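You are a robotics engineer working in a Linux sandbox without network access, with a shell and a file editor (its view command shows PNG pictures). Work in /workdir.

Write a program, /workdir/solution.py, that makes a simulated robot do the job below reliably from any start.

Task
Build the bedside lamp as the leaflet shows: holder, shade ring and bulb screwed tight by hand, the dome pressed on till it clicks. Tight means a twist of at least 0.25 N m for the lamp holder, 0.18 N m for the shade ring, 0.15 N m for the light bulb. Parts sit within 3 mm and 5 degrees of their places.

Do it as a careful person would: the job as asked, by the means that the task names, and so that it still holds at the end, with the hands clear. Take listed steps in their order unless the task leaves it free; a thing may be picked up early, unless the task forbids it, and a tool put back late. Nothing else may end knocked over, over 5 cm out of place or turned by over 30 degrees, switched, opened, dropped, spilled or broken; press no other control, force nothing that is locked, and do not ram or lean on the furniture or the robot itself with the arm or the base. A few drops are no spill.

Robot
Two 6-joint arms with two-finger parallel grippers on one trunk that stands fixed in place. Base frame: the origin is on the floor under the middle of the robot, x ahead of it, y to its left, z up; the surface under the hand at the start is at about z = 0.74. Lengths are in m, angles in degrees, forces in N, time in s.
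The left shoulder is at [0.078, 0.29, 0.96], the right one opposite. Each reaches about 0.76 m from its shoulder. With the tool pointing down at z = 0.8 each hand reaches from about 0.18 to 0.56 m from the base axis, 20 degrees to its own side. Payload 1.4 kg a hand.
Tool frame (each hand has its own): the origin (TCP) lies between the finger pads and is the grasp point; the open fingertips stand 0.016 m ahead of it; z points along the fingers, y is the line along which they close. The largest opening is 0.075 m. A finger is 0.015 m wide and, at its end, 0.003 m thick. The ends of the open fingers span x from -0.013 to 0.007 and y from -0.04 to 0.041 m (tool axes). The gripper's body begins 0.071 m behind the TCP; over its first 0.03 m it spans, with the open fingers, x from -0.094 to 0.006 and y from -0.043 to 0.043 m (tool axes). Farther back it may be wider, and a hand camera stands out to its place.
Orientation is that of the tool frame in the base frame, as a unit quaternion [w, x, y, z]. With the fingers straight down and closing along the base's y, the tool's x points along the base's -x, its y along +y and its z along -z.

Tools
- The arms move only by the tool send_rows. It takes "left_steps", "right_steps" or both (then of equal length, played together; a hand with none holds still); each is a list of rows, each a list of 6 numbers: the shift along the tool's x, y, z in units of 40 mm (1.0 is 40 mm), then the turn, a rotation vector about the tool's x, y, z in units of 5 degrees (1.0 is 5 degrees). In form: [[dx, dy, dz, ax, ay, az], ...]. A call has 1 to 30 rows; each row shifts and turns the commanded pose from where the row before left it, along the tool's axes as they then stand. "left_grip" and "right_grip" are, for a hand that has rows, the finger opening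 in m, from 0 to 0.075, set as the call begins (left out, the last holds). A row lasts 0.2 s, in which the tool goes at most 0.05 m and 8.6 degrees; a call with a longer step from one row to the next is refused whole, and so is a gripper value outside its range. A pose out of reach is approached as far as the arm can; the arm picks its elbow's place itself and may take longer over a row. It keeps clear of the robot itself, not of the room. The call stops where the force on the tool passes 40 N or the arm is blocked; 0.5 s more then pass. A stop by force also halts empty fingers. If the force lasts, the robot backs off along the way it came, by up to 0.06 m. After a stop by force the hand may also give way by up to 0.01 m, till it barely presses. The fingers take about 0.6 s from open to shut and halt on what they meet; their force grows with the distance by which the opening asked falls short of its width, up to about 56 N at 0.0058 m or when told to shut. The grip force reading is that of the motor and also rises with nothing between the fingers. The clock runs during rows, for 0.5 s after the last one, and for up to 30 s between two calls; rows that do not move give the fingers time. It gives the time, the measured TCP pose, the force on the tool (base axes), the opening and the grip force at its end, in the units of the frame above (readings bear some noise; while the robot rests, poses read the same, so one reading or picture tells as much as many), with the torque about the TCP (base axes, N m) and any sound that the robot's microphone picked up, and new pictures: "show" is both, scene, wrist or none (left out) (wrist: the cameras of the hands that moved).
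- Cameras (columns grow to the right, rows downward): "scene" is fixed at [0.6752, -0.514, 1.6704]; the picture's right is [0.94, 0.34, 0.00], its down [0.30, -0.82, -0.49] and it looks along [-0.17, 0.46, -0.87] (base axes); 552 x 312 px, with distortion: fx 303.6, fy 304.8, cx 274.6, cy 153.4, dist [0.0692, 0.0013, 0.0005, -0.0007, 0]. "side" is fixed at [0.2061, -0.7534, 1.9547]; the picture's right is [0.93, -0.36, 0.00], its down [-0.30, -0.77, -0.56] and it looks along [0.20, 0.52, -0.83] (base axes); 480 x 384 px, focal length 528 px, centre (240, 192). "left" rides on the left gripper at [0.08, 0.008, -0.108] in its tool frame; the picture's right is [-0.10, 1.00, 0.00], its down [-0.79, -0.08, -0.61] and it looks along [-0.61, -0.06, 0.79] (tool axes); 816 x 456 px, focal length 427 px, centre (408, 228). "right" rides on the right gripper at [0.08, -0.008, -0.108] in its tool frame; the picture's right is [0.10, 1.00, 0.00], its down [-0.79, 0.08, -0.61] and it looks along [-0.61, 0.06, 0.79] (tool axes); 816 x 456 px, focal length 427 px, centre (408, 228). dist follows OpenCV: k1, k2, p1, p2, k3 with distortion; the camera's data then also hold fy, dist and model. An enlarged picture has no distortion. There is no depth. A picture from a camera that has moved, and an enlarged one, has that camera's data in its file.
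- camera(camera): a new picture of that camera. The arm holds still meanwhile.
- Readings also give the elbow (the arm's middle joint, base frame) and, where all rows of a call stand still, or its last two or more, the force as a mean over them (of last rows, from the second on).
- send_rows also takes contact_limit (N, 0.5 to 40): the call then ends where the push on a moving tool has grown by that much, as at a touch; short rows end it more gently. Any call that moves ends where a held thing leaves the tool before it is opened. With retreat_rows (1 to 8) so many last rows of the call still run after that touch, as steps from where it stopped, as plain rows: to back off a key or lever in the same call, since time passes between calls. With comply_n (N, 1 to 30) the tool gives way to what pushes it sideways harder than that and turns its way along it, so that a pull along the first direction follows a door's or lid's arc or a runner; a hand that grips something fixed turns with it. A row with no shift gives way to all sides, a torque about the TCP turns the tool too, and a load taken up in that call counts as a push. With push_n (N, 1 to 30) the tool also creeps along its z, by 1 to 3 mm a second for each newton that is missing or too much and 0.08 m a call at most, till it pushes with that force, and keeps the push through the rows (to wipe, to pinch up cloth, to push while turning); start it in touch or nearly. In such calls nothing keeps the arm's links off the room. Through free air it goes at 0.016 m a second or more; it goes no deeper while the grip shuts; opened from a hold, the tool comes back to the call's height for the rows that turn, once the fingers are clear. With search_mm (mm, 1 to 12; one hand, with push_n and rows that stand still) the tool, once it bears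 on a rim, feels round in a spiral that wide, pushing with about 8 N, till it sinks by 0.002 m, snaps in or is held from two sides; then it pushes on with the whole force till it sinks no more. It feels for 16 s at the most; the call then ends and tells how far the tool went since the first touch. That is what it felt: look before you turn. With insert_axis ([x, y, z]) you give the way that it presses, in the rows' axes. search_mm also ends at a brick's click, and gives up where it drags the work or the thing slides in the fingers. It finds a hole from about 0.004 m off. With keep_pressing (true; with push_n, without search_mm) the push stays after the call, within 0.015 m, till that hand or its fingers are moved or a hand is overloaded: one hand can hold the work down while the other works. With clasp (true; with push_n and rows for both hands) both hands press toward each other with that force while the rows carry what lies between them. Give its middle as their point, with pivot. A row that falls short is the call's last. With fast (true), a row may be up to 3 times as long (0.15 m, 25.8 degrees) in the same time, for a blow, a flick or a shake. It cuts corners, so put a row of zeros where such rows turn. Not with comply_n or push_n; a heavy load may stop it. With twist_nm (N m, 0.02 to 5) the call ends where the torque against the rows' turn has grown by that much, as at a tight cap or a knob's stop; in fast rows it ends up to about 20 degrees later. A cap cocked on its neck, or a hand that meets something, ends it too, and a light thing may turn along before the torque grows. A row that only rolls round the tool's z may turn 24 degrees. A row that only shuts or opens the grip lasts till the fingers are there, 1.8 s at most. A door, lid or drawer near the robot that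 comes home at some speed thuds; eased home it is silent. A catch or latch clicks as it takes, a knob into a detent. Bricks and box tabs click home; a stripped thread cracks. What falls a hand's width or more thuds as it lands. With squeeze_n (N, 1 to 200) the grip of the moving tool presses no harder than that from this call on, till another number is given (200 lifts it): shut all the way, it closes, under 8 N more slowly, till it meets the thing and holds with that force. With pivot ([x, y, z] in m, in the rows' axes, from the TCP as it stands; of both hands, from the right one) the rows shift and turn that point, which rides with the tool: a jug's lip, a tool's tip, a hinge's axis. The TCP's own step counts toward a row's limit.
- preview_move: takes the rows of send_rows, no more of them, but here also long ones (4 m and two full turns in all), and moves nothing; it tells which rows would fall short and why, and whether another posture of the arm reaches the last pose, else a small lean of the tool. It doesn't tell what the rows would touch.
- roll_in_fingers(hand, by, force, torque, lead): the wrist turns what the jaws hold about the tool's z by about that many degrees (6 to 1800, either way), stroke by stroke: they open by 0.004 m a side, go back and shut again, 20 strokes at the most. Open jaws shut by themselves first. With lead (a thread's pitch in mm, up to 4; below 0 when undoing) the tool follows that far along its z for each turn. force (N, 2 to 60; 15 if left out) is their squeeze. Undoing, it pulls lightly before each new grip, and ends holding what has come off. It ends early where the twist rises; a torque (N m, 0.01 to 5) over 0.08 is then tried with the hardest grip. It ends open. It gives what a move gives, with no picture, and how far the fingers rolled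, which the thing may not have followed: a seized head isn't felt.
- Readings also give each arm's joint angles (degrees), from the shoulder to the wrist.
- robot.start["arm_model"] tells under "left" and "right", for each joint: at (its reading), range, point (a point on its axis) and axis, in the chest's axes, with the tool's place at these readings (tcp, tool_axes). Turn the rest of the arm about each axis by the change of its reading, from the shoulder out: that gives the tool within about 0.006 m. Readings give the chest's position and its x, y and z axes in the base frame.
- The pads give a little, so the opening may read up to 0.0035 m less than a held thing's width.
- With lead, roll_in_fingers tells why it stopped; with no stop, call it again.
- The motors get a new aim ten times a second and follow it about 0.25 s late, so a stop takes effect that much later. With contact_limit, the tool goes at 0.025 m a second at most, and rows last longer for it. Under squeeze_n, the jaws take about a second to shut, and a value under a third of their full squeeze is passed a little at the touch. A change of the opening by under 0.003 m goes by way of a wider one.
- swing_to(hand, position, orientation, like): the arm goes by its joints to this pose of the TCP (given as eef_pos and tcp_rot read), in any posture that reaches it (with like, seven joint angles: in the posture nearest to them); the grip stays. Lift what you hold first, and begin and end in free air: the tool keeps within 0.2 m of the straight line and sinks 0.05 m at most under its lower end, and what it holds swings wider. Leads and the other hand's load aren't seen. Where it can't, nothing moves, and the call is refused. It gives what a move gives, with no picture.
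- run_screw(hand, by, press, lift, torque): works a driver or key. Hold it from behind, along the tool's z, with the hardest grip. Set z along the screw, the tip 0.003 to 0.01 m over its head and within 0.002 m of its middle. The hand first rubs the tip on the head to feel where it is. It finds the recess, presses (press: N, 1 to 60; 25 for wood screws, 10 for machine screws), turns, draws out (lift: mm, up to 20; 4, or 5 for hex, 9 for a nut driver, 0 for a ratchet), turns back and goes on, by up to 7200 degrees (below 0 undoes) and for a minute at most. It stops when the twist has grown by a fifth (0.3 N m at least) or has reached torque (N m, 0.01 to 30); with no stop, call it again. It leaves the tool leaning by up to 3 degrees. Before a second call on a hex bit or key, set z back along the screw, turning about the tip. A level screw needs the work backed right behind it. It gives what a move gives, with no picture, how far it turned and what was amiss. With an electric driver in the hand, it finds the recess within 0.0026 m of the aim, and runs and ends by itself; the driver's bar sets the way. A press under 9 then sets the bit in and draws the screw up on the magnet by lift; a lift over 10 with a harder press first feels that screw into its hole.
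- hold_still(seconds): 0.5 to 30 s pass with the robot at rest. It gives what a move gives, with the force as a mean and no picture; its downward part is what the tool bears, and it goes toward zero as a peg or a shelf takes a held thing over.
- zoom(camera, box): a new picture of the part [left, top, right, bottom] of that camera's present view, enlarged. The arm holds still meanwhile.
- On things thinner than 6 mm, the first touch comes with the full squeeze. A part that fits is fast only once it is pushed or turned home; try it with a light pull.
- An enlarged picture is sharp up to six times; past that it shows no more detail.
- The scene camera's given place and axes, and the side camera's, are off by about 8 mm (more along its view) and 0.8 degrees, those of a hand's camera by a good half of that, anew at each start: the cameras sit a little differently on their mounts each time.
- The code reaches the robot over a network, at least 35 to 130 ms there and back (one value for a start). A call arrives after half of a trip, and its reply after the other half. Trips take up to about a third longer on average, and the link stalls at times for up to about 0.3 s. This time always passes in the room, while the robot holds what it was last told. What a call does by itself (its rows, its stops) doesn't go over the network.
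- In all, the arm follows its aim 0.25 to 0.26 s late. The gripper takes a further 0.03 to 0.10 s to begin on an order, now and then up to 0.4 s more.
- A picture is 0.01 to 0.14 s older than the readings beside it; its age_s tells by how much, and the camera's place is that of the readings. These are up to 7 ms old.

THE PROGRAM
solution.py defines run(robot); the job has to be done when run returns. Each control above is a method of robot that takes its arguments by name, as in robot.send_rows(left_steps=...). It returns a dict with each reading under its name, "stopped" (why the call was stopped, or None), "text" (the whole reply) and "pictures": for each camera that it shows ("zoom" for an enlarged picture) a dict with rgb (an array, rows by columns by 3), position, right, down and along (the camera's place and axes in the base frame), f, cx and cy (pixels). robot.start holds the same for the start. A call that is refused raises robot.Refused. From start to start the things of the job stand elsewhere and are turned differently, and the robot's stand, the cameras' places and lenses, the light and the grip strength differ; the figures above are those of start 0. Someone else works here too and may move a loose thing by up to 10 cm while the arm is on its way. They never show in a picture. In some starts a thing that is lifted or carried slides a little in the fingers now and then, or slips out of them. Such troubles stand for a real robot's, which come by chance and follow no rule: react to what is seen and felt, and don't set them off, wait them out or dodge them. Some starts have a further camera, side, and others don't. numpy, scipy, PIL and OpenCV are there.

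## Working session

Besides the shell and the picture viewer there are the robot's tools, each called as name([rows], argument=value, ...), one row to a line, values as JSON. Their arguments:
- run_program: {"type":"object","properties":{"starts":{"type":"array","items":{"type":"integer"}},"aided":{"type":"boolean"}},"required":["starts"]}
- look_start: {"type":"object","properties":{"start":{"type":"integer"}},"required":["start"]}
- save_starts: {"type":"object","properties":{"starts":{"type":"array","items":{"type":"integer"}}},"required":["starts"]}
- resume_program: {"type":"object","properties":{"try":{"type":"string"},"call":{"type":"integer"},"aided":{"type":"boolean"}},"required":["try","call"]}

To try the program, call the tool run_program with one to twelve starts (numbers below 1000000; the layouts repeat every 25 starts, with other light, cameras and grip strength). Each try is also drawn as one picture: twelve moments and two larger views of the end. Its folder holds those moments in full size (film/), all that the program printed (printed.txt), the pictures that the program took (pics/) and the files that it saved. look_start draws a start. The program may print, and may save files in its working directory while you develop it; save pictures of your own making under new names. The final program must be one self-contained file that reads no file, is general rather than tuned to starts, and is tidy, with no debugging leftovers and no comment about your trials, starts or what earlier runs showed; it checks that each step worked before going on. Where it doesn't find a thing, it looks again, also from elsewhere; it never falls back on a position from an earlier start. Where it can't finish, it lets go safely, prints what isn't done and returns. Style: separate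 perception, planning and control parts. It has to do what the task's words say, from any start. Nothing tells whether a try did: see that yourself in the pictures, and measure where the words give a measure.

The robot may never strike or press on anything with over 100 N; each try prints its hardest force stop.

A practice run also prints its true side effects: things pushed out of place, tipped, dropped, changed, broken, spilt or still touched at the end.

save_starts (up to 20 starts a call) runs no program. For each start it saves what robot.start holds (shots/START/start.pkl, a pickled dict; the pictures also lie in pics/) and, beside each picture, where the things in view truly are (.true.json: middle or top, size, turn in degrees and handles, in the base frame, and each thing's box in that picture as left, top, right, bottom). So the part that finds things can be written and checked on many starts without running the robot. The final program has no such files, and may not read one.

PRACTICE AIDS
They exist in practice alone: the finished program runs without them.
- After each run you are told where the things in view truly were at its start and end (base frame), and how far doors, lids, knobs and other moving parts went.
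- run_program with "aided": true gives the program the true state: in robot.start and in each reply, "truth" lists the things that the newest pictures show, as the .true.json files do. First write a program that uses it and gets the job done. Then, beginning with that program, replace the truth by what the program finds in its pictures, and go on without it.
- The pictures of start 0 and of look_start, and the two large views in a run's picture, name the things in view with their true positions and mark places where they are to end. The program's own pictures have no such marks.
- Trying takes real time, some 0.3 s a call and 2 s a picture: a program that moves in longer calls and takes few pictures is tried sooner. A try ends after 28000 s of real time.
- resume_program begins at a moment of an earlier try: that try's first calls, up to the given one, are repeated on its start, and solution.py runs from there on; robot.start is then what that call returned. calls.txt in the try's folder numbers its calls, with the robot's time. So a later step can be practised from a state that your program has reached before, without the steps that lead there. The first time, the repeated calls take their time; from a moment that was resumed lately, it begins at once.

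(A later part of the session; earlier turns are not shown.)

```bash
cd /workdir && sed -n 135,533p src/b_see.py
```

```text
        total = sum(sample(self.image, line + aside * normals[:, None, ::-1] * [-1, 1]) for aside in (-1, 0, 1))
        return length(total[:, 2:] - total[:, :-2]) / 2, total[:, 1:-1].mean(2)

    def seek(self, points, normals, reach):
        """Offset in pixels of the likeliest edge near each point, and how much to trust it (0 to 1)."""
        reach = int(np.ceil(reach)) + 1
        slope, brightness = self.contrast(points, normals, reach)
        strength, offsets = (slope / brightness)[:, 1:-1], np.arange(1 - reach, reach)
        crest = (slope[:, 1:-1] >= slope[:, :-2]) & (slope[:, 1:-1] >= slope[:, 2:])
        merit = crest * np.minimum(strength, 0.08 + 0.1 * strength) * np.exp(-2 * (offsets / reach) ** 2)
        best, fine, _ = peaks(slope, merit)
        return offsets[best] + fine, np.clip(strength[np.arange(len(best)), best] / 0.04, 0, 1) ** 2 * (merit.max(1) > 0)


def peaks(slope, merit):
    """For each row: the inner column of the highest merit, the slope's crest relative to it, and the slope there."""
    best = merit.argmax(1)
    before, peak, after = (slope[np.arange(len(best)), best + k] for k in range(3))
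    return best, np.clip(0.5 * (before - after) / np.minimum(before - 2 * peak + after, -1e-6), -0.5, 0.5), peak


def robust_step(jacobian, offsets, trust, scale, prior, pull):
    """Least-squares step that discounts outliers; prior is a precision, pull the step that it wants."""
    step = np.zeros(len(prior))
    for _ in range(6):
        weight = trust / (1 + ((offsets - jacobian @ step) / scale) ** 2) ** 2
        information = jacobian.T @ (jacobian * weight[:, None])
        step = np.linalg.solve(information + prior, jacobian.T @ (weight * offsets) + prior @ pull)
    return step, information


class Fit:
    """Things that move as one, fitted to the edges in a view.

    spread tells how far they may be from where they are thought to be (x, y, z), and tilt how far they may lean.
    point is where the first thing's axis is found at the pivot's height, and covariance how sure that is.
    support is the share of the outline that was found, out of count points.
    """

    def __init__(self, view, things, spread, others=(), tilt=1e-5, pivot=None):
        self.view, self.things, self.others = view, list(things), list(others)
        self.pivot = things[0].shape.height / 2 if pivot is None else pivot
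        self.support, self.count = 0.0, 0
        spread = np.concatenate([np.broadcast_to(spread, 3), [tilt] * 3])
        prior, self.covariance = np.diag(spread ** -2), np.diag(spread[:3] ** 2)
        start, upright = self.point, self.thing.axis
        if not self.trace():
            return
        self.shift(np.concatenate([self.search(spread[:3]), np.zeros(3)]))
        sway = np.clip(2 * tilt * things[0].shape.radius * view.focal / length(start - view.position), 4, 14)
        for reach, afresh in ((sway, True), (0.7 * sway, False), (0.5 * sway, False), (2, True), (2, False)):
            if afresh and not self.trace():
                return
            lever = view.leverage(self.points, self.normals)
            jacobian = np.hstack([lever, np.cross(self.points - self.point, lever)])
            offsets, trust = view.seek(self.points, self.normals, reach)
            pull = np.concatenate([start - self.point, np.cross(self.thing.axis, upright)])
            step, information = robust_step(jacobian, offsets, trust, max(0.3 * reach, 0.7), prior, pull)
            self.shift(step)
        self.count, self.covariance = len(offsets), np.linalg.inv(information + prior)[:3, :3]
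        self.support = np.mean((np.abs(offsets - jacobian @ step) < 1) & (trust > 0.2))

    @property
    def thing(self):
        return self.things[0]

    @property
    def point(self):
        return self.thing.at(self.pivot)

    def trace(self):
        outlines = [self.view.outline(thing, [t for t in self.things if t is not thing] + self.others) for thing in self.things]
        self.points, self.normals = (np.concatenate(column) for column in zip(*outlines))
        return len(self.points) >= 8

    def shift(self, step):
        pivot, rotation = self.point, turn(step[3:])
        self.points = pivot + step[:3] + (self.points - pivot) @ rotation.T
        self.things = [t.moved(pivot + step[:3] + rotation @ (t.position - pivot), rotation @ t.axis) for t in self.things]

    def search(self, spread):
        """The shift, out to three spreads, that lays most of the outline on edges."""
        lever = self.view.leverage(self.points, self.normals) * spread
        ways = np.linalg.svd(lever, full_matrices=False)[2]
        pixels = np.abs(lever @ ways.T).max(0)
        fineness = max(1.5, pixels.max() / 6)
        steps = grid(*[np.arange(-count, count + 1) * fineness / size for size in pixels + 1e-6 for count in [int(3 * size / fineness)]])
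        steps = steps[length(steps) < 3.01]
        reach = int(3 * length(pixels)) + 2
        strength = np.minimum(np.divide(*self.view.contrast(self.points, self.normals, reach)), 0.08)
        strength = cv2.GaussianBlur(strength, (0, 0), 0.6 * fineness, sigmaY=0.01)
        merit = strength[np.arange(len(lever)), np.rint(steps @ ways @ lever.T).astype(int) + reach].mean(1)
        return steps[(merit * (1 - 0.02 * length(steps) ** 2)).argmax()] @ ways * spread


def fit_in_hand(view, load, others, pivot=None):
    """Fits a part in its own hand's view; it may have slid down, or swung about the line between the fingers."""
    first = Fit(view, [load], 0.8 * MM, others, 2 * DEG, pivot)
    if first.support > 0.66 and length(first.thing.middle - load.middle) < 2 * MM:
        return first
    (tcp, tool), merit, best = view.tool, first.support + 0.04, first
    for swing in (0, 5, -5, 12, -12, 20, -20, 30, -30):
        rotation = turn(tool[:, 1] * swing * DEG)
        for slip in np.arange(0, 17, 4) * MM if merit < 0.82 else ():
            fit = Fit(view, [load.moved(tcp + rotation @ (load.position - tcp) - UP * slip, rotation @ load.axis)], 2 * MM, others, 4 * DEG, pivot)
            rating = fit.support * min(fit.count / (0.8 * first.count + 1), 1) - 0.2 * angle_between(fit.thing.axis, load.axis)
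            if rating > merit:
                merit, best = rating, fit
    return best


class Estimate:
    """A place that is known ever better as sightings of it come in."""

    def __init__(self, point, spread):
        self.point, self.covariance = point, np.eye(3) * spread ** 2

    def blur(self, spread):
        self.covariance = self.covariance + np.eye(3) * spread ** 2

    def sight(self, origin, first, second):
        """Takes in that the place lies from the origin as the second fit's point lies from the first's."""
        ray = unit(first.point - first.view.position)
        noise = first.covariance + second.covariance + np.eye(3) * (0.2 * MM) ** 2 + np.outer(ray, ray) * (2 * MM) ** 2
        gain = self.covariance @ np.linalg.inv(self.covariance + noise)
        self.point = self.point + gain @ (origin + second.point - first.point - self.point)
        self.covariance = self.covariance - gain @ self.covariance

    @property
    def doubt(self):
        """The level direction in which the place is least sure, as long as the spread there."""
        variances, ways = np.linalg.eigh(self.covariance[:2, :2])
        return np.append(ways[:, 1], 0) * np.sqrt(variances[1])


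def find_fingers(rig, views):
    """Learns how the hand camera sits on its mount from the dark outline of the open fingers."""
    image = np.median([view.image.mean(2) for view in views], 0).astype(np.float32)
    counts = (14, 12, 3, 2, 6, 6, 6, 6)
    sides = np.repeat(np.diff(FINGER_OUTLINE, axis=0), counts, 0)
    shares = np.concatenate([(np.arange(count) + 0.5) / count for count in counts])[:, None]
    finger = np.repeat(FINGER_OUTLINE[:-1], counts, 0) + shares * sides + [0, OPEN / 2, 0]
    points, sides = np.vstack([finger, finger * [1, -1, 1]]), np.vstack([sides, sides * [-1, 1, -1]])

    def project(points, mount):
        local = (points @ turn(mount[..., 3:]) - rig.eye - mount[..., None, :3]) @ rig.eye_axes
        return local[..., :2] / local[..., 2:] * views[0].focal + views[0].centre

    def outward(mount):
        return unit(project(points + 0.01 * sides, mount) - project(points, mount))[:, ::-1] * [-1, 1]

    mounts = np.pad(grid(*[np.arange(-16, 17, 1.25) * MM] * 3), ((0, 0), (0, 3)))
    smooth, pixels, normals = cv2.GaussianBlur(np.log(image), (0, 0), 1.5), project(points, mounts), 2.5 * outward(np.zeros(6))
    mount = mounts[np.clip(sample(smooth, pixels + normals) - sample(smooth, pixels - normals), -0.1, 0.25).sum(1).argmax()]
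    prior = np.diag(np.repeat([8 * MM, 0.6 * DEG], 3) ** -2)
    for reach in (5, 4, 3, 2, 2):
        pixels, normals, offsets = project(points, mount), outward(mount), np.arange(-reach - 2, reach + 3)
        profile = sample(image, pixels[:, None] + offsets[:, None] * normals[:, None])
        slope = (profile[:, 2:] - profile[:, :-2]) / 2
        best, fine, height = peaks(slope, slope[:, 1:-1] * np.exp(-0.5 * (offsets[2:-2] / reach) ** 2))
        found, trust = offsets[2:-2][best] + fine, np.clip(height / profile.mean(1) / 0.04, 0, 1) ** 2 * (pixels[:, 1] < 395)
        jacobian = ((project(points, mount + np.eye(6) * 1e-6) - pixels) * normals).sum(2).T / 1e-6
        mount = mount + robust_step(jacobian, found, trust, 0.3 * reach, prior, -mount)[0]
    rig.errors[Rig.MOUNT] = rig.expected[Rig.MOUNT] = mount
    rig.spread[Rig.MOUNT] = np.repeat([0.35 * MM, 0.15 * DEG], 3)


def edge_maps(view, blur):
    """How much of an edge there is round each pixel, for each of eight directions of its normal."""
    gx, gy = (cv2.Sobel(np.log(view.image), cv2.CV_32F, *order) / 8 for order in ((1, 0), (0, 1)))
    maps = []
    for c, s, _ in (heading(angle).astype(np.float32) for angle in np.arange(8) * np.pi / 8):
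        directed = np.minimum(length(gx * c + gy * s), 0.1) - np.minimum(length(gy * c - gx * s), 0.1)
        maps.append(cv2.GaussianBlur(np.maximum(directed, 0), (0, 0), blur))
    return np.array(maps)


def edge_kinds(normals):
    return np.round(bearing(normals) / np.pi * 8).astype(int) % 8


def align_view(view, things):
    """Moves a badly placed view until the things' outlines lie on its edges."""
    points, normals = (np.concatenate(column) for column in zip(*(view.outline(thing, spacing=9) for thing in things)))
    if len(points) < 20:
        return
    sway = np.arange(-10, 10.1, 0.5)
    turns = turn(np.stack(np.meshgrid(sway, sway, np.arange(-7.5, 7.6, 1.5)), -1).reshape(-1, 3) * DEG)
    maps, kinds, local, merit = edge_maps(view, 3), edge_kinds(normals), view.local(points), []
    for batch in np.array_split(turns, 40):
        turned = local @ batch
        pixels = (turned[..., :2] / turned[..., 2:] * view.focal + view.centre).round().astype(int)
        inside = (pixels >= 0).all(-1) & (pixels < view.size).all(-1)
        pixels = np.clip(pixels, 0, view.size - 1)
        merit.append((maps[kinds, pixels[..., 1], pixels[..., 0]] * inside).sum(1))
    position, axes = view.position, view.axes
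    view.axes = axes @ turns[np.concatenate(merit).argmax()]
    prior = np.diag(1 / np.repeat([0.02, 0.1], 3) ** 2)
    for reach in (14, 10, 7, 5, 3):
        points, normals = (np.concatenate(column) for column in zip(*(view.outline(thing) for thing in things)))
        lever = view.leverage(points, normals)
        pull = np.concatenate([position - view.position, turn_vector(axes @ view.axes.T)])
        step = robust_step(-np.hstack([lever, np.cross(points - view.position, lever)]), *view.seek(points, normals, reach),
                           0.25 * reach, prior, pull)[0]
        view.position, view.axes = view.position + step[:3], turn(step[3:]) @ view.axes


def mosaic(tiles):
    """One picture out of enlarged pictures from the same place."""
    focal = np.mean([tile["f"] for tile in tiles])
    corners = np.array([(np.array([[0, 0], tile["rgb"].shape[1::-1]]) - [tile["cx"], tile["cy"]]) * focal / tile["f"] for tile in tiles])
    first = corners.min((0, 1))
    size = (corners.max((0, 1)) - first).astype(int)
    rgb = np.zeros((size[1], size[0], 3), np.uint8)
    for tile, corner in zip(tiles, corners[:, 0] - first):
        scale = focal / tile["f"]
        warp = np.column_stack([np.eye(2) * scale, corner + (scale - 1) / 2])
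        cv2.warpAffine(tile["rgb"], warp, tuple(size), rgb, cv2.INTER_CUBIC, cv2.BORDER_TRANSPARENT)
    return {**tiles[0], "rgb": rgb, "f": focal, "cx": -first[0], "cy": -first[1]}


# Mean and spread of each material's colour beside the table's: logarithms of green, of red over green and of blue over green.
COLOURS = {"table": ((0, 0, 0), (0.3, 0.025, 0.03)), "grey": ((-0.2, -0.07, 0.12), (0.35, 0.035, 0.05)),
           "dark": ((-0.95, -0.04, 0.07), (0.6, 0.05, 0.07)), "brass": ((-0.25, 0.16, -0.75), (0.5, 0.09, 0.33)),
           "wood": ((-0.3, 0.18, -0.24), (0.4, 0.07, 0.11)), "green": ((-0.28, -0.22, -0.12), (0.45, 0.08, 0.11)),
           "pale": ((0.35, -0.05, 0.05), (0.4, 0.03, 0.04)), "cream": ((0.3, -0.05, 0.025), (0.45, 0.03, 0.04))}


def workspace(bases, spacing):
    """Shifts from the origin to places on the table that an arm may reach."""
    places = grid(np.arange(0.172, 0.82, spacing), np.arange(-0.72, 0.72, spacing), [0.0])
    return places[length(places[:, None, :2] - np.array(bases)[:, :2]).min(1) < 0.76]


class Finder:
    """Searches one view for things that rest at some places of the table."""

    def __init__(self, view, places):
        self.view, self.places, self.table = view, places[view.shows(places + UP * (TABLE + 0.01))], 0
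        middle = self.places[(np.abs(self.places[:, 1]) < 0.45) & (self.places[:, 0] < 0.65)]
        if len(middle):
            self.table = np.median(self.tints(self.read(view.image, middle + UP * TABLE)), 0)

    def read(self, image, points, *layer):
        column, row = np.moveaxis(np.clip(self.view.project(points) + 0.5, 0, self.view.size - 1).astype(int), -1, 0)
        return image[(*layer, row, column)]

    def tints(self, pixels):
        return np.log(pixels - 6) @ np.float32([[0, 1, 0], [1, -1, -1], [0, 0, 1]]) - self.table

    def likeness(self, pixels, colour):
        """How much more each pixel is like a material than like the table or like nothing known (0 to 1)."""
        tints = self.tints(pixels)
        own, table = (np.exp(-0.5 * length((tints - mean) / spread) ** 2) for mean, spread in np.float32([COLOURS[colour], COLOURS["table"]]))
        return own / (0.05 + np.maximum(own, table))

    def scan(self, model, likeness, edges):
        """Places where colour and edges suit a model that stands over the origin, as (merit, thing)."""
        spots = model.cloud[np.linspace(0, len(model.shape.cloud) - 1, 14).astype(int)]
        tint = self.read(likeness, spots + self.places[:, None]).mean(1)
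        places, tint = self.places[tint > 0.3], tint[tint > 0.3]
        apart = tint - 0.6 * self.read(likeness, 2 * spots - model.middle + places[:, None]).mean(1)
        cells, hits = (places[:, :2] // 0.05) @ [1, 100], []
        for cell in list(dict.fromkeys(cells[np.argsort(-apart)]))[:16]:
            near = places[cells == cell]
            points, normals = self.view.outline(model.shifted(near.mean(0)), spacing=4)
            if len(points) > 15:
                merit = self.read(edges, points + (near - near.mean(0))[:, None], edge_kinds(normals)).mean(1) * tint[cells == cell] ** 0.5
                hits.append((merit.max(), model.shifted(near[merit.argmax()])))
        return hits

    def candidates(self, wanted, known):
        """Things that the view seems to show, for each list of models."""
        edges, found, unclaimed = edge_maps(self.view, 2.2), [], np.ones(self.view.size[::-1], np.float32)
        for thing in known:
            if thing.name not in ("foot", "stand") and self.view.local(thing.cloud)[:, 2].min() > 0.02:
                cv2.fillConvexPoly(unclaimed, cv2.convexHull(self.view.project(thing.cloud).astype(np.int32)), 0.5)
        for models in wanted:
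            likeness = self.likeness(self.view.image, models[0].shape.colour) * unclaimed
            hits = sorted((hit for model in models for hit in self.scan(model, likeness, edges)), key=lambda hit: -hit[0])
            hits = [thing for _, thing in hits[:40] if stands_free(thing, known) and self.sees(thing, known)]
            found += [thing for merit, thing in (self.judge(hit, known) for hit in hits[:6]) if merit > 0.5]
        return found

    def sees(self, thing, known):
        return self.view.shows(thing.cloud[::3], known).mean() > 0.6

    def judge(self, thing, known):
        """Fits a thing that may be there. Gives its merit (about 0 to 1; a large fit is rarely chance) and the thing as fitted."""
        lying = thing.axis[2] < 0.9
        fit = Fit(self.view, [thing], [2.5 * MM, 2.5 * MM, 1 * MM], known, 5 * DEG if lying else 1e-5)
        spots = fit.thing.cloud[self.view.shows(fit.thing.cloud, known)]
        if fit.count < 25 or not len(spots):
            return 0, thing
        found = on_table(thing.name, turn(UP * (bearing(fit.thing.axis) - bearing(thing.axis))) @ thing.axis) if lying else thing
        tint = self.likeness(self.read(self.view.image, spots), thing.shape.colour).mean()
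        return fit.support * tint ** 0.4 * (thing.shape.radius / 0.02) ** 0.12, found.shifted((fit.thing.middle - found.middle) * [1, 1, 0])


def stands_free(thing, known):
    """Whether a thing takes up no room that a known one has."""
    others = [other for other in known if {thing.name, other.name} != {"bulb", "stand"}]
    return all(length((thing.middle - other.middle)[:2]) > 0.7 * (thing.shape.radius + other.shape.radius) and
               (thing.axis[2] > 0.9 or other.shape.distance((thing.cloud - other.position) @ other.axes).min() > -8 * MM) for other in others)


def credit(finders, thing, known):
    """How well the views that ought to show a thing bear it out (0 to 1); a lone witness among several counts less."""
    merits = sorted(finder.judge(thing, known)[0] for finder in finders if finder.sees(thing, known))
    return np.mean(merits[len(merits) // 3:] or [0]) * (0.85 if len(merits) == 1 < len(finders) else 1)


def find(finders, wanted, known):
    """Finds a thing for each list of models, where it can. Doubtful finds are taken only once all views have been searched."""
    names, found, doubtful = [models[0].name for models in wanted], [], []
    for number, finder in enumerate(finders + finders[:1] * 2):
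        missing, rated, late = {models[0].name: models for models in wanted if models[0].name in names}, [], number >= len(finders)
        if not missing:
            break
        in_stand = [Thing("bulb", other.at(5 * MM)) for other in known + found if other.name == "stand"]
        for thing in in_stand + finder.candidates(missing.values(), known + found) + doubtful * late:
            if thing.name in names and not any(other.name == thing.name and length(other.middle - thing.middle) < 3 * MM for _, other in rated):
                rated.append((credit(finders, thing, known + found), thing))
        for merit, thing in sorted(rated, key=lambda hit: -hit[0]):
            log('   cand', thing.name, round(merit, 2), thing.middle * 1000, thing.name in names and stands_free(thing, known + found)) if VERBOSE else 0  #dev
            if merit > 0.55 and thing.name in names and stands_free(thing, known + found) and any(other.sees(thing, known + found) for other in finders):
                if merit > 0.72 or late:
                    names.remove(thing.name)
                    found.append(thing)
                else:
                    doubtful.append(thing)
    return found


def agreed_height(sightings):
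    """The height on which most of the sightings (height, support) that can tell agree, or None."""
    sightings = [sighting for sighting in sightings if sighting]
    heights = np.array([height for height, support in sightings if support > 0.55])
    agreeing = max((heights[np.abs(heights - height) < 1.5 * MM] for height in heights), key=len, default=[])
    return np.median(agreeing) if len(agreeing) > len(sightings) / 2 else None


class Calibration:
    """Finds both rigs' errors and the places of the things on the table together, from all sightings."""

    def __init__(self, rigs):
        self.rigs = rigs
        self.sightings = {rig.side: [] for rig in rigs}
        self.guesses = {}

    def add(self, thing, fit):
        """Notes a fit of a thing that stands still."""
        view = fit.view
        self.guesses.setdefault(thing, thing.position.copy())
        seen = view.local(fit.thing.middle)
        ray, distance = unit(seen), length(seen)
        pixel = distance / view.focal
        depth = distance * (0.006 + 0.3 * pixel / thing.shape.radius)
        floor = np.eye(3) * ((0.3 * MM) ** 2 + (0.0015 * distance) ** 2) + np.outer(ray, ray) * depth ** 2
        covariance = view.axes.T @ fit.covariance @ view.axes + floor
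        self.sightings[view.rig.side].append((thing, view.posture, seen, np.linalg.cholesky(np.linalg.inv(covariance)).T))

    def solve(self, rounds=3):
        things = list(self.guesses)
        count = len(self.rigs[0].errors)
        size = count * len(self.rigs)
        for _ in range(rounds):
            precision = np.concatenate([rig.spread for rig in self.rigs] + [[30 * MM] * 2 * len(things)]) ** -2
            pull = np.concatenate([rig.expected - rig.errors for rig in self.rigs] + [(self.guesses[t] - t.position)[:2] for t in things])
            normal, wanted = np.diag(precision), precision * pull
            for number, rig in enumerate(self.rigs):
                if not self.sightings[rig.side]:
                    continue
                owners, postures, seen, whiten = zip(*self.sightings[rig.side])
                postures, seen, whiten = np.array(postures), np.array(seen), np.array(whiten)
                middles = np.array([thing.middle for thing in owners])

                def misses(errors):
                    position, axes = rig.camera(postures, errors)
                    return apply(whiten, apply(inverse(axes), middles - position) - seen)

                miss = misses(rig.errors)
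                jacobian = np.zeros((len(owners), 3, len(precision)))
                for k, nudge in enumerate(np.eye(count) * 1e-6):
                    jacobian[..., count * number + k] = (misses(rig.errors + nudge) - miss) / 1e-6
                by_place = whiten @ inverse(rig.camera(postures)[1])
                for row, thing in enumerate(owners):
                    column = size + 2 * things.index(thing)
                    jacobian[row, :, column:column + 2] = by_place[row, :, :2]
                scale = max(2.5, 1.5 * np.median(length(miss)))
                weight = np.repeat(1 / (1 + (length(miss) / scale) ** 2), 3)
                jacobian = jacobian.reshape(-1, len(precision))
                normal += jacobian.T @ (jacobian * weight[:, None])
                wanted -= jacobian.T @ (weight * miss.ravel())
            step = np.linalg.solve(normal, wanted)
            for number, rig in enumerate(self.rigs):
                rig.errors += step[count * number:count * (number + 1)]
            for thing, shift in zip(things, step[size:].reshape(-1, 2)):
                thing.position[:2] += shift
```

```bash
cd /workdir && cat src/c_plan.py
```

```text
# ======================================================================================
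# Planning
# ======================================================================================

class Grasp:
    """The tool's pose in a thing's own frame; any turn of it about the thing's axis does as well."""

    def __init__(self, position, rotation, width, cost=0.0):
        self.position, self.rotation, self.width, self.cost = position, rotation, width, cost

    @staticmethod
    def of(held, width):
        """The grasp that a thing is in, from where it lies in the tool's frame."""
        forward = unit(np.cross([0, 1, 0], held.axis))
        rotation = np.array([forward, np.cross(held.axis, forward), held.axis])
        return Grasp(-rotation @ held.position, rotation, width)

    @property
    def opening(self):
        return min(self.width + 22 * MM, OPEN)

    def held(self, thing):
        return thing.moved(np.zeros(3), UP).within(self.position, self.rotation)

    def poses(self, thing, spins):
        spin = thing.axes @ turn(np.multiply.outer(spins, UP))
        return thing.position + spin @ self.position, spin @ self.rotation


def retreat(rotation):
    """The direction in which a hand with these axes leaves a grasp."""
    return unit(UP - 0.7 * rotation[:, 2])


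def tipped(rig, position, rotation, angle):
    """A tool's axes, tipped away from the arm's base; that unbends the wrist."""
    return turn(np.cross(UP, unit((rig.base - position) * [1, 1, 0])) * angle) @ rotation


def standoff(rig, position, rotation, distance=0.05):
    """The pose from which a hand comes into a grasp, and to which it leaves."""
    poses = [(position + retreat(rotation) * distance, tipped(rig, position, rotation, tip * DEG)) for tip in (0, 4, 8, 12, -4, 16, -8, 20)]
    return max(poses, key=lambda pose: min(rig.solve(*pose)[1], 3 * DEG))


# Where the fingers pinch each part: the height on it and its width there, and the spot of the pads (tool x and z), in mm.
PINCHES = {"foot": (69, 9.6, -4, 2), "cover": (29, 26, -1, 9), "collar": (8, 30, 0, 11), "sleeve": (28, 23.6, -2, 6),
           "bead": (12.5, 40, -1, 8), "spacer": (8, 44, 0, 11), "holder": (35, 37, -3, 5), "ring": (10, 50, -1, 9),
           "bulb": (53.7, 45, -3, 3), "dome": (70, 14.7, 0, 10)}
# A hand that leans far, to reach far, pinches so much nearer and higher (mm); that keeps its camera off the table.
FAR_SHIFTS = {"foot": (0, 13), "collar": (1.5, 4), "sleeve": (2, 4), "bead": (3, 7), "spacer": (2, 4)}
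BULB_CAP = (13.5, 27, 0, 11)
STRETCHED = 23 * DEG


def grasps_for(name, pitches):
    """Grasps of a part, leaning by each of the pitches (degrees, the best first)."""
    grasps = []
    for rank, pitch in enumerate(pitches):
        if name == "shade":
            for sign in (1, -1):
                rotation = turn([-sign * 22 * DEG, 0, 0]) @ tool_axes(0.0, pitch * DEG)
                grasps.append(Grasp(np.array([0, sign * 65.2, 30.5]) * MM - rotation @ [0, 0, 6 * MM], rotation, 2.5 * MM, 0.6 * rank))
        else:
            nearer, higher = np.array(FAR_SHIFTS.get(name, (0, 0))) * MM * np.clip((pitch - 46) / 6, 0, 1) * (pitch < 70)
            rotation = tool_axes(0.0, pitch * DEG)
            for height, width, x, z in np.array([PINCHES[name]] + [BULB_CAP] * (name == "bulb" and abs(pitch) > 70)) * MM:
                grasps.append(Grasp([-nearer, 0, height + higher] - rotation @ [x, 0, z], rotation, width, 0.6 * rank))
    return grasps


ROBOT_STAND = np.vstack([grid([0.18], np.arange(-0.435, 0.44, 0.015), [0.8, 0.82, 0.84, 0.865]),
                         grid([0.04, 0.08, 0.12, 0.15], np.arange(-0.44, 0.45, 0.02), [0.865]),
                         grid([-0.01], [-0.03, 0.03], np.arange(0.88, 1.4, 0.03))])


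PARKED = np.array([-50, -5, 110, 50, 90, 0]) * DEG


def out_of_sight(rig, eye):
    """Postures beside the table, those first that hide least of it from an eye."""
    postures = [np.array([swing, *folded, 90, 0]) * DEG for swing in (-50, -75, -100) for folded in ((-5, 110, 50), (25, 75, 45))]
    places = grid(np.arange(0.26, 0.74, 0.03), np.arange(-0.6, 0.61, 0.03), [TABLE])
    return sorted(postures, key=lambda joints: Limb(rig.frames(joints)).hides(places, eye).sum() + 8 * length(joints - PARKED))


def survey_postures(rig, middle):
    """Joint readings from which the hand camera looks over the table in different ways."""
    outward = 1 if rig.side == "left" else -1
    for aside, reach, height, swing, tip in ((0.2, 0.22, 0.97, 0, 0), (0.05, 0.28, 0.95, -25, -10), (0, 0.3, 0.96, 35, -20),
                                             (-0.1, 0.3, 0.97, 0, 15), (0, 0.33, 0.94, 10, -30), (0.1, 0.25, 0.97, -10, -5)):
        target = middle + [0, outward * aside, 0]
        way = bearing(target - rig.base)
        position = (rig.base + heading(way) * reach) * [1, 1, 0] + UP * height
        pitch = np.arctan2(length((target - position)[:2]) + 0.08, height + 0.1 - TABLE) + (tip - 28) * DEG
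        joints, room = rig.solve(position, tool_axes(way + outward * swing * DEG, max(pitch, 0)))
        if room > 0:
            yield joints


class Ground:
    """The stretch of table between the places where things have stood.

    Beyond it the table may end, or something else may stand: on the far side a wall that leans outward is assumed.
    """

    RING = np.array([heading(angle) for angle in np.arange(0, 360, 30) * DEG])

    def __init__(self):
        self.corners = self.wall = np.zeros((0, 3))

    @staticmethod
    def hull(points):
        return points[ConvexHull(points[:, :2]).vertices] * [1, 1, 0]

    @property
    def middle(self):
        return (self.corners.min(0) + self.corners.max(0)) / 2 + UP * TABLE

    def extend(self, things, bases):
        self.corners = self.hull(np.vstack([self.corners] + [thing.middle + self.RING * thing.shape.radius for thing in things]))
        rim, wall = self.hull(np.vstack([self.corners] + [base + self.RING * 0.3 for base in bases])), []
        for a, b in zip(rim, np.roll(rim, -1, 0)):
            outward = unit(np.cross(b - a, UP))
            for height in np.arange(0.02, 0.29, 0.025) if outward[0] > 0.2 else ():
                wall.append(np.linspace(a, b, int(length(b - a) / 0.025) + 2) + outward * (0.03 + 0.7 * height) + UP * (TABLE + height))
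        self.wall = np.vstack(wall)

    def depth(self, places):
        """How far inside each place lies."""
        borders = ConvexHull(self.corners[:, :2]).equations
        return -(places[:, :2] @ borders[:, :2].T + borders[:, 2]).max(1)


class Space:
    """The room that one arm has among the things, the robot's stand and the other arm."""

    def __init__(self, rig, things, fixed, other_frames):
        self.rig = rig
        tcp, tool, points, _ = other_frames
        other_hand = grid(np.linspace(-0.095, 0.1, 7), [-0.065, 0, 0.065], [-0.17, -0.13, -0.1, -0.07])
        other_hand = np.vstack([other_hand[(other_hand[:, 0] < 0.01) | (other_hand[:, 1] == 0)], grid([-0.02, 0.008], [-0.045, 0, 0.045], [-0.03, 0.016])])
        self.points = np.vstack([thing.cloud for thing in things] + [ROBOT_STAND, fixed, other_hand @ tool.T + tcp])
        self.high_points = cKDTree(self.points[self.points[:, 2] > TABLE + 0.045])
        self.other_balls = arm_balls(points)

    def clearance(self, joints, opening, held=None, table=True):
        """The least gap round the arm, its hand and what it holds, for each row of joint readings; 40 mm at the most."""
        gaps = []
        fingers = np.vstack([(block.corners + [0, opening / 2, 0]) * [1, sign, 1] for block in FINGER for sign in (1, -1)])
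        corners = np.vstack([fingers, PALM.corners, CAMERA.corners] + ([] if held is None else [held.cloud]))
        for tcp, tool, points, _ in zip(*self.rig.frames(np.atleast_2d(joints))):
            balls = arm_balls(points)
            own, base = self.points - tcp, (np.vstack([balls[0] - UP * 0.04, balls[:3]]) - tcp) @ tool
            own = own[length(own) < 0.22] @ tool
            gap = [0.04, length(balls[:, None] - self.other_balls).min() - 0.125, self.high_points.query(balls[7:])[0].min() - 0.047]
            near = [block.distance(own) for block in (PALM, WRIST, CAMERA)] + [block.distance(from_pad(own, opening)) for block in FINGER]
            near += [block.distance((self.other_balls - tcp) @ tool) - 0.08 for block in (PALM, WRIST, CAMERA)]
            near += [block.distance(base) - 0.055 for block in (PALM, WRIST, CAMERA)] + [block.distance(from_pad(base, opening)) - 0.055 for block in FINGER]
            if held is not None:
                near += [held.shape.distance((points - held.position) @ held.axes) - radius for points, radius in ((own, 0), (base, 0.055))]
            near.append(tcp[2] + (corners if table else CAMERA.corners) @ tool[2] - TABLE)
            gaps.append(min(min(gap), np.concatenate(near).min()))
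        return np.array(gaps)

    def leg_is_free(self, a, b, opening, held, ends, margin):
        """Whether a straight joint-space leg keeps a margin; next to the route's ends less is asked."""
        tcp, tool = self.rig.frames(np.linspace(a, b, 5))[:2]
        sweep = length(np.diff(tcp, axis=0)).sum() + 0.1 * length(turn_vector(tool[0].T @ tool[-1]))
        joints = np.linspace(a, b, int(sweep / (0.8 * margin)) + 2)
        tcp = self.rig.frames(joints)[0]
        needed = np.min([np.full(len(tcp), margin)] + [gap - 2 * MM + 8 * margin * length(tcp - end) for end, gap in ends], 0)
        order = np.argsort(np.arange(len(joints)) % 4, kind="stable")
        return all(self.clearance(joints[k], opening, held)[0] >= needed[k] for k in order)

    def waypoints(self, start, goal):
        """Postures above and behind the way, and folded ones."""
        nodes = [np.array([angle, *folded]) for angle in np.linspace(start[0], goal[0], 3)
                 for folded in np.array([[-5, 110, 50, 90, 0], [0, 85, 50, 90, 0]]) * DEG]
        for joints in (start, goal, (start + goal) / 2):
            tcp, tool = self.rig.frames(joints)[:2]
            back = unit((self.rig.base - tcp) * [1, 1, 0])
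            for up, inward, tip in ((0.05, 0, 0), (0.1, 0, 0), (0.05, 0.08, 0), (0.12, 0.1, 0), (0.1, 0.03, 20), (0.17, 0.05, 25), (0.25, 0.1, 40)):
                via, room = self.rig.solve(tcp + UP * up + back * inward, tipped(self.rig, tcp, tool, tip * DEG), joints)
                if room > 3 * DEG and via[2] > STRETCHED:
                    nodes.append(via)
        return nodes

    def route(self, start, goal, opening, held=None):
        """Joint readings to pass through on a free way from start to goal."""
        ends = [(self.rig.frames(q)[0], min(self.clearance(q, opening, held)[0], 0.018)) for q in (start, goal)]
        for margin in (0.018, 0.012, 0.007):
            free = partial(self.leg_is_free, opening=opening, held=held, ends=ends, margin=margin)
            way = cheapest_way([start, goal] + self.waypoints(start, goal), free) or explored_way(start, goal, free, self.rig.chain.limits)
            if way:
                return np.array(way)
        raise Trouble("the %s arm has no free way" % self.rig.side)

    def choose(self, grasp, stops, spins=None):
        """The best turn of a grasp about the thing's axis, for the thing at each of the stops in turn.

        Gives (merit, spin, joint readings at the stops), or None.
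        """
        if spins is None:
            spins = bearing(stops[0].position - self.rig.base) + np.arange(0, 360, 12) * DEG
        tips = FINGER[0].corners[[0, 1, 6]] + [0, grasp.opening / 2, 0]
        for stop in stops:
            positions, rotations = grasp.poses(stop, spins)
            spins = spins[positions[:, 2] + (rotations[:, 2] @ np.vstack([tips, tips * [1, -1, 1]]).T).min(1) > TABLE - 2.5 * MM]
        if not len(spins):
            return None
        solved = [self.rig.solve(*grasp.poses(stop, spins)) for stop in stops]
        joints, room = np.stack([s[0] for s in solved], 1), np.min([s[1] for s in solved], 0)
        room = np.minimum(room, (joints[..., 2].min(1) - STRETCHED) / 2)
        merit = np.minimum(room / (12 * DEG), 1) * 3 - length(joints[:, 0, 4:] - [90 * DEG, 0]) - grasp.cost
        best = None
        for k in sorted(np.flatnonzero(room > 2 * DEG), key=lambda k: -merit[k]):
            if best and merit[k] + 4 < best[0]:
                break
            gap = self.clearance(joints[k], grasp.opening, table=False).min()
            score = merit[k] + 4 * min(gap / 0.015, 1)
            if gap > 3 * MM and (best is None or score > best[0]):
                best = score, spins[k], joints[k]
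        return best

    def sweep(self, grasp, stops):
        """The longest clockwise turn of a grasp about a thing's axis that is free at all stops, as spins 6 degrees apart."""
        spins = -np.arange(0, 360, 6) * DEG
        free = np.ones(len(spins), bool)
        for stop in stops:
            joints, room = self.rig.solve(*grasp.poses(stop, spins))
            free &= (room > 5 * DEG) & (joints[:, 2] > STRETCHED + 12 * DEG)
            free[free] = self.clearance(joints[free], grasp.opening) > 6 * MM
        first = np.argmin(free)
        run = max(np.split(np.arange(len(free)), np.flatnonzero(~np.roll(free, -first))), key=len)
        return spins[first] - run[1:] * 6 * DEG

    def lookout(self, target, elevation, doubt, blinds, joints_now):
        """Joint readings from which the hand camera sees a point well, looking across the direction of doubt; or None."""
        around, distance, rise = grid(np.arange(-72, 73, 12) * DEG, [0.24, 0.28, 0.33, 0.39, 0.45], np.array([0, 8, 18]) * DEG).T
        around = around + bearing(self.rig.base - target)
        eyes = target + distance[:, None] * apply(turn(np.multiply.outer(around, UP)) @ turn(np.multiply.outer(elevation + rise, [0, -1, 0])), [1, 0, 0])
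        rotations = tool_axes(around + np.pi, 58 * DEG - elevation - rise)
        joints, room = self.rig.solve(eyes - rotations @ self.rig.eye, rotations)
        merit = 3 * np.sin(around - bearing(doubt)) ** 2 - 5 * distance - 2 * rise - 0.3 * length(joints - joints_now)
        for k in sorted(np.flatnonzero((room > 3 * DEG) & (joints[:, 2] > STRETCHED + 8 * DEG)), key=lambda k: -merit[k]):
            if not any(blind.hides(target[None], eyes[k])[0] for blind in blinds) and self.clearance(joints[k], OPEN)[0] > 0.03:
                return joints[k]
        return None


def deepest(held, radius):
    """How far a rod may rise through a held part, from its underside, before it nears the hand's body."""
    heights = np.arange(0, 0.15, MM)
    rod = held.at(heights[:, None])
    return heights[np.cumprod(np.min([block.distance(rod) for block in (PALM, WRIST, CAMERA)], 0) > radius + 6 * MM) > 0][-1]


def cheapest_way(nodes, free):
    """The postures on the cheapest way of free legs from the first node to the second, or None."""
    cost = length((np.array(nodes)[:, None] - nodes) * [1, 1, 1, 0.6, 0.4, 0.3]) + 0.1
    checked = set()
    while True:
        total, before = dijkstra(cost, indices=0, return_predecessors=True)
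        if np.isinf(total[1]):
            return None
        way = [1]
        while way[0]:
            way.insert(0, before[way[0]])
        for a, b in zip(way, way[1:]):
            if (a, b) not in checked and not free(nodes[a], nodes[b]):
                cost[a, b] = np.inf
                break
            checked.add((a, b))
        else:
            return [nodes[k] for k in way[1:]]


def explored_way(start, goal, free, limits):
    """Grows trees of free legs from both ends, at random, till they meet. Gives the postures on the way, or None."""
    dice, trees = np.random.default_rng(0), [[[start]], [[goal]]]
    for attempt in range(240):
        own, other = trees[attempt % 2], trees[1 - attempt % 2]
        branch = own[dice.integers(len(own))]
        node = branch[-1] + dice.normal([0, -4, 0, 2, 0, 0], [10, 10, 12, 12, 8, 12]) * dice.uniform(0.4, 1.5) * DEG
        node = np.clip(node, limits[0] + 4 * DEG + np.eye(6)[2] * STRETCHED, limits[1] - 4 * DEG)
        if free(branch[-1], node):
            own.append(branch + [node])
            nearest = min(other, key=lambda branch: length(branch[-1] - node))
            if free(node, nearest[-1]):
                return cheapest_way([start, goal] + own[-1][1:] + nearest[1:], free)
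    return None


def gaps_at(places, radius, things):
    """The gap round a disc on the table at each place."""
    return np.min([length((places - thing.middle)[:, :2]) - length((thing.cloud - thing.middle)[:, :2]).max() for thing in things], 0) - radius


def free_places(thing, things, ground, base):
    """Places where an arm may set a thing down, those first that are roomy, handy and near to it."""
    places, radius = grid(np.arange(0.27, 0.72, 0.025), np.arange(-0.55, 0.56, 0.025), [0.0]), max(thing.shape.radius, thing.shape.height / 2)
    gaps, reach, way = gaps_at(places, radius, things), length((places - base)[:, :2]), length((places - thing.middle)[:, :2])
    free = (gaps > 0.015) & (ground.depth(places) > min(radius + 0.015, 0.06)) & (reach < 0.63)
    return places[free][np.argsort((np.abs(reach - 0.37) + 6 * np.maximum(0.045 - gaps, 0) + 0.5 * way)[free])]


def awkwardness(places, bases):
    """How far each place is from being within both arms' reach, and handy for one of them."""
    distances = np.sort(length((places[:, None] - bases)[..., :2]))
    return (np.maximum(distances - [0.45, 0.52], 0) + np.maximum(0.35 - distances, 0)).sum(1)


def dragging_way(foot, things, ground, bases):
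    """Places through which the foot can be dragged, between the things, to a handier site; none if that gains little."""
    steps = np.arange(-45, 46) * 0.01
    places = foot.position + grid(steps, steps, [0.0])
    start, gaps = len(places) // 2, gaps_at(places, SHAPES["cover"].radius, things)
    free = (gaps > min(0.012, gaps[start] - 2 * MM)) & (ground.depth(places) > 0.05) & (places[:, 0] > 0.3) & (places[:, 0] < foot.position[0] + 0.06)
    free = np.union1d(np.flatnonzero(free), start)
    places, gaps, start = places[free], gaps[free], np.searchsorted(free, start)
    a, b = cKDTree(places).query_pairs(0.023, output_type="ndarray").T
    toll = 1 + (np.maximum(0.04 - gaps, 0) / 0.012) ** 2
    graph = coo_matrix((length(places[a] - places[b]) * (toll[a] + toll[b]) / 2, (a, b)), (len(places),) * 2)
    effort, before = dijkstra(graph, directed=False, indices=start, return_predecessors=True)
    cost = awkwardness(places, bases) + np.maximum(0.025 - gaps, 0) + 0.04 * effort
    way = [cost.argmin()]
    if cost[way[0]] > cost[start] - 0.02:
        return places[:0]
    while way[0] != start:
        way.insert(0, before[way[0]])
    return places[way]
```

```bash
cd /workdir && cat src/d_move.py; tail -5 /tmp/m1.txt
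```

```text
# ======================================================================================
# Control
# ======================================================================================

class Hand:
    """Moves one arm. Each joint stops short of its aim by a friction band, so aims are set that much ahead."""

    BACKLASH = 0.15 * DEG
    STIFFNESS = np.array([80, 80, 80, 20, 10, 10])
    JERKINESS = np.array([0.1, 0.2, 0.25, 0.2, 0.13, 0.1]) * DEG

    def __init__(self, robot, rig):
        self.robot, self.rig, self.side = robot, rig, rig.side
        self.band = np.array([0.4, 1.35, 0.75, 0.92, 0.66, 0.52]) * DEG
        self.lead, self.slack = np.zeros(6), 0.0
        self.held = self.grasp = None
        self.unsure = self.clicked = False
        self.joints = self.aim = rig.chain.measured(robot.start, self.side)
        self.command = rig.chain.pose(self.aim)
        self.note(robot.start)

    @property
    def posture(self):
        return np.array([self.joints, np.concatenate([[self.slack], np.clip((self.aim - self.joints) / self.band, -3, 3)[1:]])])

    @property
    def sag(self):
        """How far a load or a contact holds each joint back, beyond its friction."""
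        return self.aim - self.joints - self.lead

    @property
    def pose(self):
        return self.rig.tool(self.posture)

    @property
    def load(self):
        """What the hand holds, as it lies in the room."""
        return self.held.carried(*self.pose)

    @property
    def body(self):
        return Gripper(self.pose, self.opening, 3 * MM)

    @property
    def grips(self):
        """Whether the fingers stand as far apart as the held part is wide."""
        return self.held is not None and 0.6 * self.grasp.width < self.opening < self.grasp.width + 3 * MM

    @property
    def holds_well(self):
        """Whether the held part still lies about as it was grasped."""
        meant = self.grasp.held(self.held)
        return length(self.held.middle - meant.middle) < 6 * MM and angle_between(self.held.axis, meant.axis) < 12 * DEG

    def note(self, reply):
        joints = self.rig.chain.measured(reply, self.side)
        self.slack = np.clip(self.slack + (joints - self.joints)[0] / self.BACKLASH, -1, 1)
        self.joints, self.reply = joints, reply
        self.opening = reply[self.side + "_finger_gap"]
        self.force, self.torque = np.array(reply[self.side + "_wrist_force"]), np.array(reply[self.side + "_wrist_torque"])

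    def rows(self, aims):
        """Rows that lead through the aims. The robot rounds a row to 0.1 mm and 0.01 degrees; the next one makes up for that."""
        aims = np.vstack([self.aim, aims])
        while True:
            goals, axes = self.rig.chain.pose(aims)
            long = np.flatnonzero((length(np.diff(goals, axis=0)) > 0.045) | (length(turn_vector(inverse(axes[:-1]) @ axes[1:])) > 8 * DEG))
            if not len(long):
                break
            aims = np.insert(aims, long + 1, (aims[long] + aims[long + 1]) / 2, 0)
        (position, rotation), rows = self.command, []
        for goal, wanted in zip(goals[1:], axes[1:]):
            shift, twist = np.round((goal - position) @ rotation, 4), np.round(turn_vector(rotation.T @ wanted) / DEG, 2)
            position, rotation = position + rotation @ shift, rotation @ turn(twist * DEG)
            rows.append([*shift / 0.04, *twist / 5])
        return rows, (position, rotation)

    def send(self, rows, **options):
        if "grip" in options:
            options[self.side + "_grip"] = float(options.pop("grip"))
        reply = self.robot.send_rows(**{self.side + "_steps": np.asarray(rows, float).tolist()}, **options)
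        self.note(reply)
        self.clicked |= any(sound in reply["text"] for sound in ("click", "snap"))
        stopped = reply["stopped"] or "out of reach" in reply["text"]
        if stopped:
            self.aim, self.lead, self.command = self.joints, np.zeros(6), self.rig.chain.pose(self.joints)
            self.unsure = True
        return stopped

    def follow(self, path, rest=2, strain=None, **options):
        """Drives the joints through a list of readings, under a given strain or else the present one. Tells whether it was stopped."""
        path = np.vstack([self.joints, path])
        steps = np.diff(path, axis=0)
        lead, aims = self.lead, [self.joints + self.lead]
        for k, step in enumerate(steps):
            lead = np.where(np.abs(step) > 1e-5, np.sign(step) * self.band, lead)
            if k == 0 and np.abs(lead - self.lead).max() > 0.3 * DEG:
                aims.append(path[0] + 0.85 * lead + 0.15 * self.lead)
            aims.append(path[k + 1] + lead)
        sag = self.sag if strain is None else strain
        stopped = self.play(np.array(aims[1:] + aims[-1:] * rest) + sag, **options)
        if not stopped:
            driven, way = np.abs(steps).max(0) > 1e-5, np.sign(lead)
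            excess = (self.aim - self.joints - sag - lead) * way
            turned = driven & (way * self.lead < -0.7 * self.band) & (np.abs(steps).sum(0) < 8 * DEG) & (np.abs(excess) < 0.6 * DEG)
            self.band = np.clip(self.band + 0.08 * excess * turned, 0.2 * DEG, 1.9 * DEG)
            self.lead = np.where(driven, way * (self.band + 0.4 * np.clip(excess, -0.2 * DEG, 0.2 * DEG)), lead)
        return stopped

    def play(self, aims, **options):
        """Sends the arm's aim through a list of joint angles."""
        rows, command = self.rows(aims)
        for first in range(0, len(rows), 30):
            stopped = self.send(rows[first:first + 30], **options)
            if stopped:
                return stopped
        self.aim, self.command = aims[-1], command
        return None

    def relax(self):
        """Takes back the strain that a load or a contact has built up."""
        self.play(np.linspace(self.aim, self.joints, 4)[1:])
        self.lead = np.clip(self.aim - self.joints, -self.band, self.band)

    def recount(self):
        """In free air there is no strain: if some shows after a stop, the count of the aim is off. Tells whether it was."""
        self.unsure = np.abs(self.sag).max() > (1.2 if self.unsure else 4) * DEG
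        if self.unsure:
            self.aim = self.joints + self.lead
            self.command = self.rig.chain.pose(self.aim)
        return self.unsure

    def readings_for(self, joints):
        """The readings at which the links stand at these play-free angles, coming from where they are."""
        play = self.rig.errors[Rig.PLAY]
        links = np.vstack([self.joints + self.posture[1] * play, joints])
        taken, readings = self.posture[1], []
        for link, step in zip(links[1:], np.diff(links, axis=0)):
            taken = np.where(np.abs(step) > 0.02 * DEG, np.sign(step), taken)
            readings.append(link - taken * play)
        return np.array(readings)

    def travel(self, way, **options):
        """Moves briskly along straight joint-space legs, easing in and out."""
        way = np.vstack([self.joints, way])
        fine = np.vstack([np.linspace(a, b, 20, endpoint=False) for a, b in zip(way, way[1:])] + [way[-1]])
        position, rotation = self.rig.chain.pose(fine)
        effort = np.maximum(length(np.diff(position, axis=0)) / 0.03, length(turn_vector(inverse(rotation[:-1]) @ rotation[1:])) / (6.5 * DEG))
        effort = np.concatenate([[0], np.cumsum(effort)])
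        share = np.linspace(0, 1, int(1.25 * effort[-1]) + 4)[1:]
        marks = effort[-1] * (share - 0.1 * np.sin(2 * np.pi * share))
        return self.follow(self.readings_for(np.stack([np.interp(marks, effort, column) for column in fine.T], 1)), **options)

    def slide(self, position, rotation=None, pace=6 * MM, **options):
        """Moves the tool along a straight line, a pace per row."""
        here, now = self.pose
        twist = turn_vector((now if rotation is None else rotation) @ now.T)
        share = np.linspace(0, 1, int(max(length(position - here) / pace, length(twist) / (3 * DEG))) + 2)[1:, None]
        joints, room = self.rig.solve(here + share * (position - here), turn(share * twist) @ now, self.joints)
        if room.min() < 0:
            raise Trouble("a pose is out of the %s arm's reach" % self.side)
        return self.follow(self.readings_for(joints), **options)

    def back_off(self):
        self.slide(*standoff(self.rig, *self.pose), rest=3)

    def strain_for(self, force):
        """The strain at which the tool exerts a force."""
        tcp, _, points, axes = self.rig.frames(self.joints)
        return np.cross(axes, tcp - points) @ force / self.STIFFNESS

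    def wind(self, grasp, thing, first, last, lead=0.0, push=0.0, rest=0):
        """Turns a grasp about a thing's axis from one spin to another, following a thread of that lead per turn."""
        spins = np.linspace(first, last, int(abs(last - first) / (7.5 * DEG)) + 2)[1:]
        positions, rotations = grasp.poses(thing, spins)
        joints, room = self.rig.solve(positions + np.outer(spins - first, thing.axis) * lead / (2 * np.pi), rotations)
        if room.min() < 0 or self.follow(self.readings_for(joints), rest, self.strain_for(-push * UP)):
            raise Trouble("the %s hand cannot turn the %s" % (self.side, thing.name))

    def bear_down(self, push):
        """Presses straight down with so much more force."""
        return self.play(np.linspace(self.aim, self.aim + self.strain_for(-push * UP), 4)[[1, 2, 3, 3]])

    def settle(self, position, rotation, point=np.zeros(3), across=0.5 * MM, upright=1.0 * MM, turned=0.7 * DEG, along=UP, tries=8):
        """Nudges a point of the tool to where this pose has it, each time with the joints that promise most.

        across is the miss allowed beside a steep line of direction along, and upright the miss in height.
        """
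        weight = np.diag(1 / np.array([across, across, upright] + [turned] * 3))
        weight[:2, 2] = -along[:2] / along[2] / across
        choices = (np.arange(1, 64)[:, None] >> np.arange(6) & 1).astype(float)
        sag = self.sag
        for attempt in range(tries + 1):
            here, now = self.pose
            spot = here + now @ point
            miss = weight @ np.concatenate([position + rotation @ point - spot, turn_vector(rotation @ now.T)])
            if max(length(miss[:2]), abs(miss[2]), length(miss[3:])) < 1 or attempt == tries or np.abs(self.sag - sag).max() > 1.5 * DEG:
                break
            points, axes = self.rig.frames(self.joints)[2:]
            effect = weight @ np.hstack([np.cross(axes, spot - points), axes]).T
            effects = effect * choices[:, None]
            steps = np.linalg.solve(inverse(effects) @ effects + np.eye(6) / (3 * DEG) ** 2, (miss @ effects)[..., None])[..., 0]
            noise = (length(effect.T) * self.JERKINESS) ** 2 * np.where(steps * self.lead < 0, 2, 1) * choices
            step = steps[(length(miss - steps @ effect.T) ** 2 + noise.sum(1)).argmin()]
            taken = self.posture[1]
            self.follow([self.joints + step - np.where(step != 0, np.sign(step) - taken, 0) * self.rig.errors[Rig.PLAY]], rest=1)
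        return length(miss)

    @property
    def fall(self):
        """How the held part's underside moves for each radian of the shoulder's lowering joint."""
        points, axes = self.rig.frames(self.joints)[2:]
        return np.cross(axes[1], self.load.position - points[1])

    def sink(self, depth, push=1.0 * DEG):
        """Lowers the held part by the shoulder alone, which keeps it on a known line; the other joints are left to yield.

        It goes on until the part is down that far, or the shoulder's strain has grown by push. Tells whether it got there.
        """
        goal, shoulder = self.load.position[2] - depth, np.eye(6)[1] * -np.sign(depth * self.fall[2])
        sag, lead = self.sag, shoulder * self.band
        aim, self.lead = self.aim + lead - self.lead, lead
        while True:
            left = (self.load.position[2] - goal) * np.sign(depth)
            if left < 0.5 * MM or (aim - self.joints - lead - sag) @ shoulder > push:
                return left < 0.5 * MM
            step = np.clip(left, 2 * MM, 12 * MM)
            if self.play(np.linspace(0.15 * self.aim + 0.85 * aim, aim + shoulder * step / abs(self.fall[2]), int(step / (1.5 * MM)) + 2)):
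                return False
            aim = self.aim

    def grip(self, opening, squeeze=200):
        """Moves the fingers, and waits till they are there or have come to rest on something."""
        self.send(np.zeros((1, 6)), grip=opening, squeeze_n=squeeze)
        for _ in range(4):
            before = self.opening
            if opening and abs(opening - before) < 2 * MM:
                break
            self.send(np.zeros((2, 6)))
            if abs(self.opening - before) < 0.7 * MM:
                break

    def look(self, target=None, magnification=1.8):
        """A picture from the hand camera, enlarged round a target if one is given."""
        if target is None:
            picture = self.robot.camera(camera=self.side)["pictures"][self.side]
        else:
            whole = self.robot.start["pictures"][self.side]
            position, axes = self.rig.camera(self.posture)
            local, size = (target - position) @ axes, np.array(whole["rgb"].shape[1::-1])
            half = np.round(size / magnification / 2)
            middle = np.clip(np.round(local[:2] / local[2] * whole["f"] + size / 2), half, size - half)
            picture = self.robot.zoom(camera=self.side, box=[int(v) for v in (*(middle - half), *(middle + half))])["pictures"]["zoom"]
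        return View(picture, self.rig, self.posture, self.opening)
    DRAG right [595.2 -40.7 740. ] [455.2 -80.7 740. ] 14
    cov: L50 w33/10 col: L46 w33/10 sle: R30 L30 w33/10 bea: L30 w33/10 col: L30 w33/10 spa: R30 w33/10 hol: R30 w28/8 r162 r174 r66 sha: R41 w39/10 rin: R20 w45/9 r138 r216 r66 bul: R30 w33/8 r126 r150 r66 dom: R40 w24/10 | R [54.8 45.2] cpu 31 rows 3652
start 12 []
    DRAG right [ 501. -183.  740.] [ 441. -123.  740.] 7
    DRAG right [ 440.8 -121.8  740. ] [430.8 -61.8 740. ] 6
```

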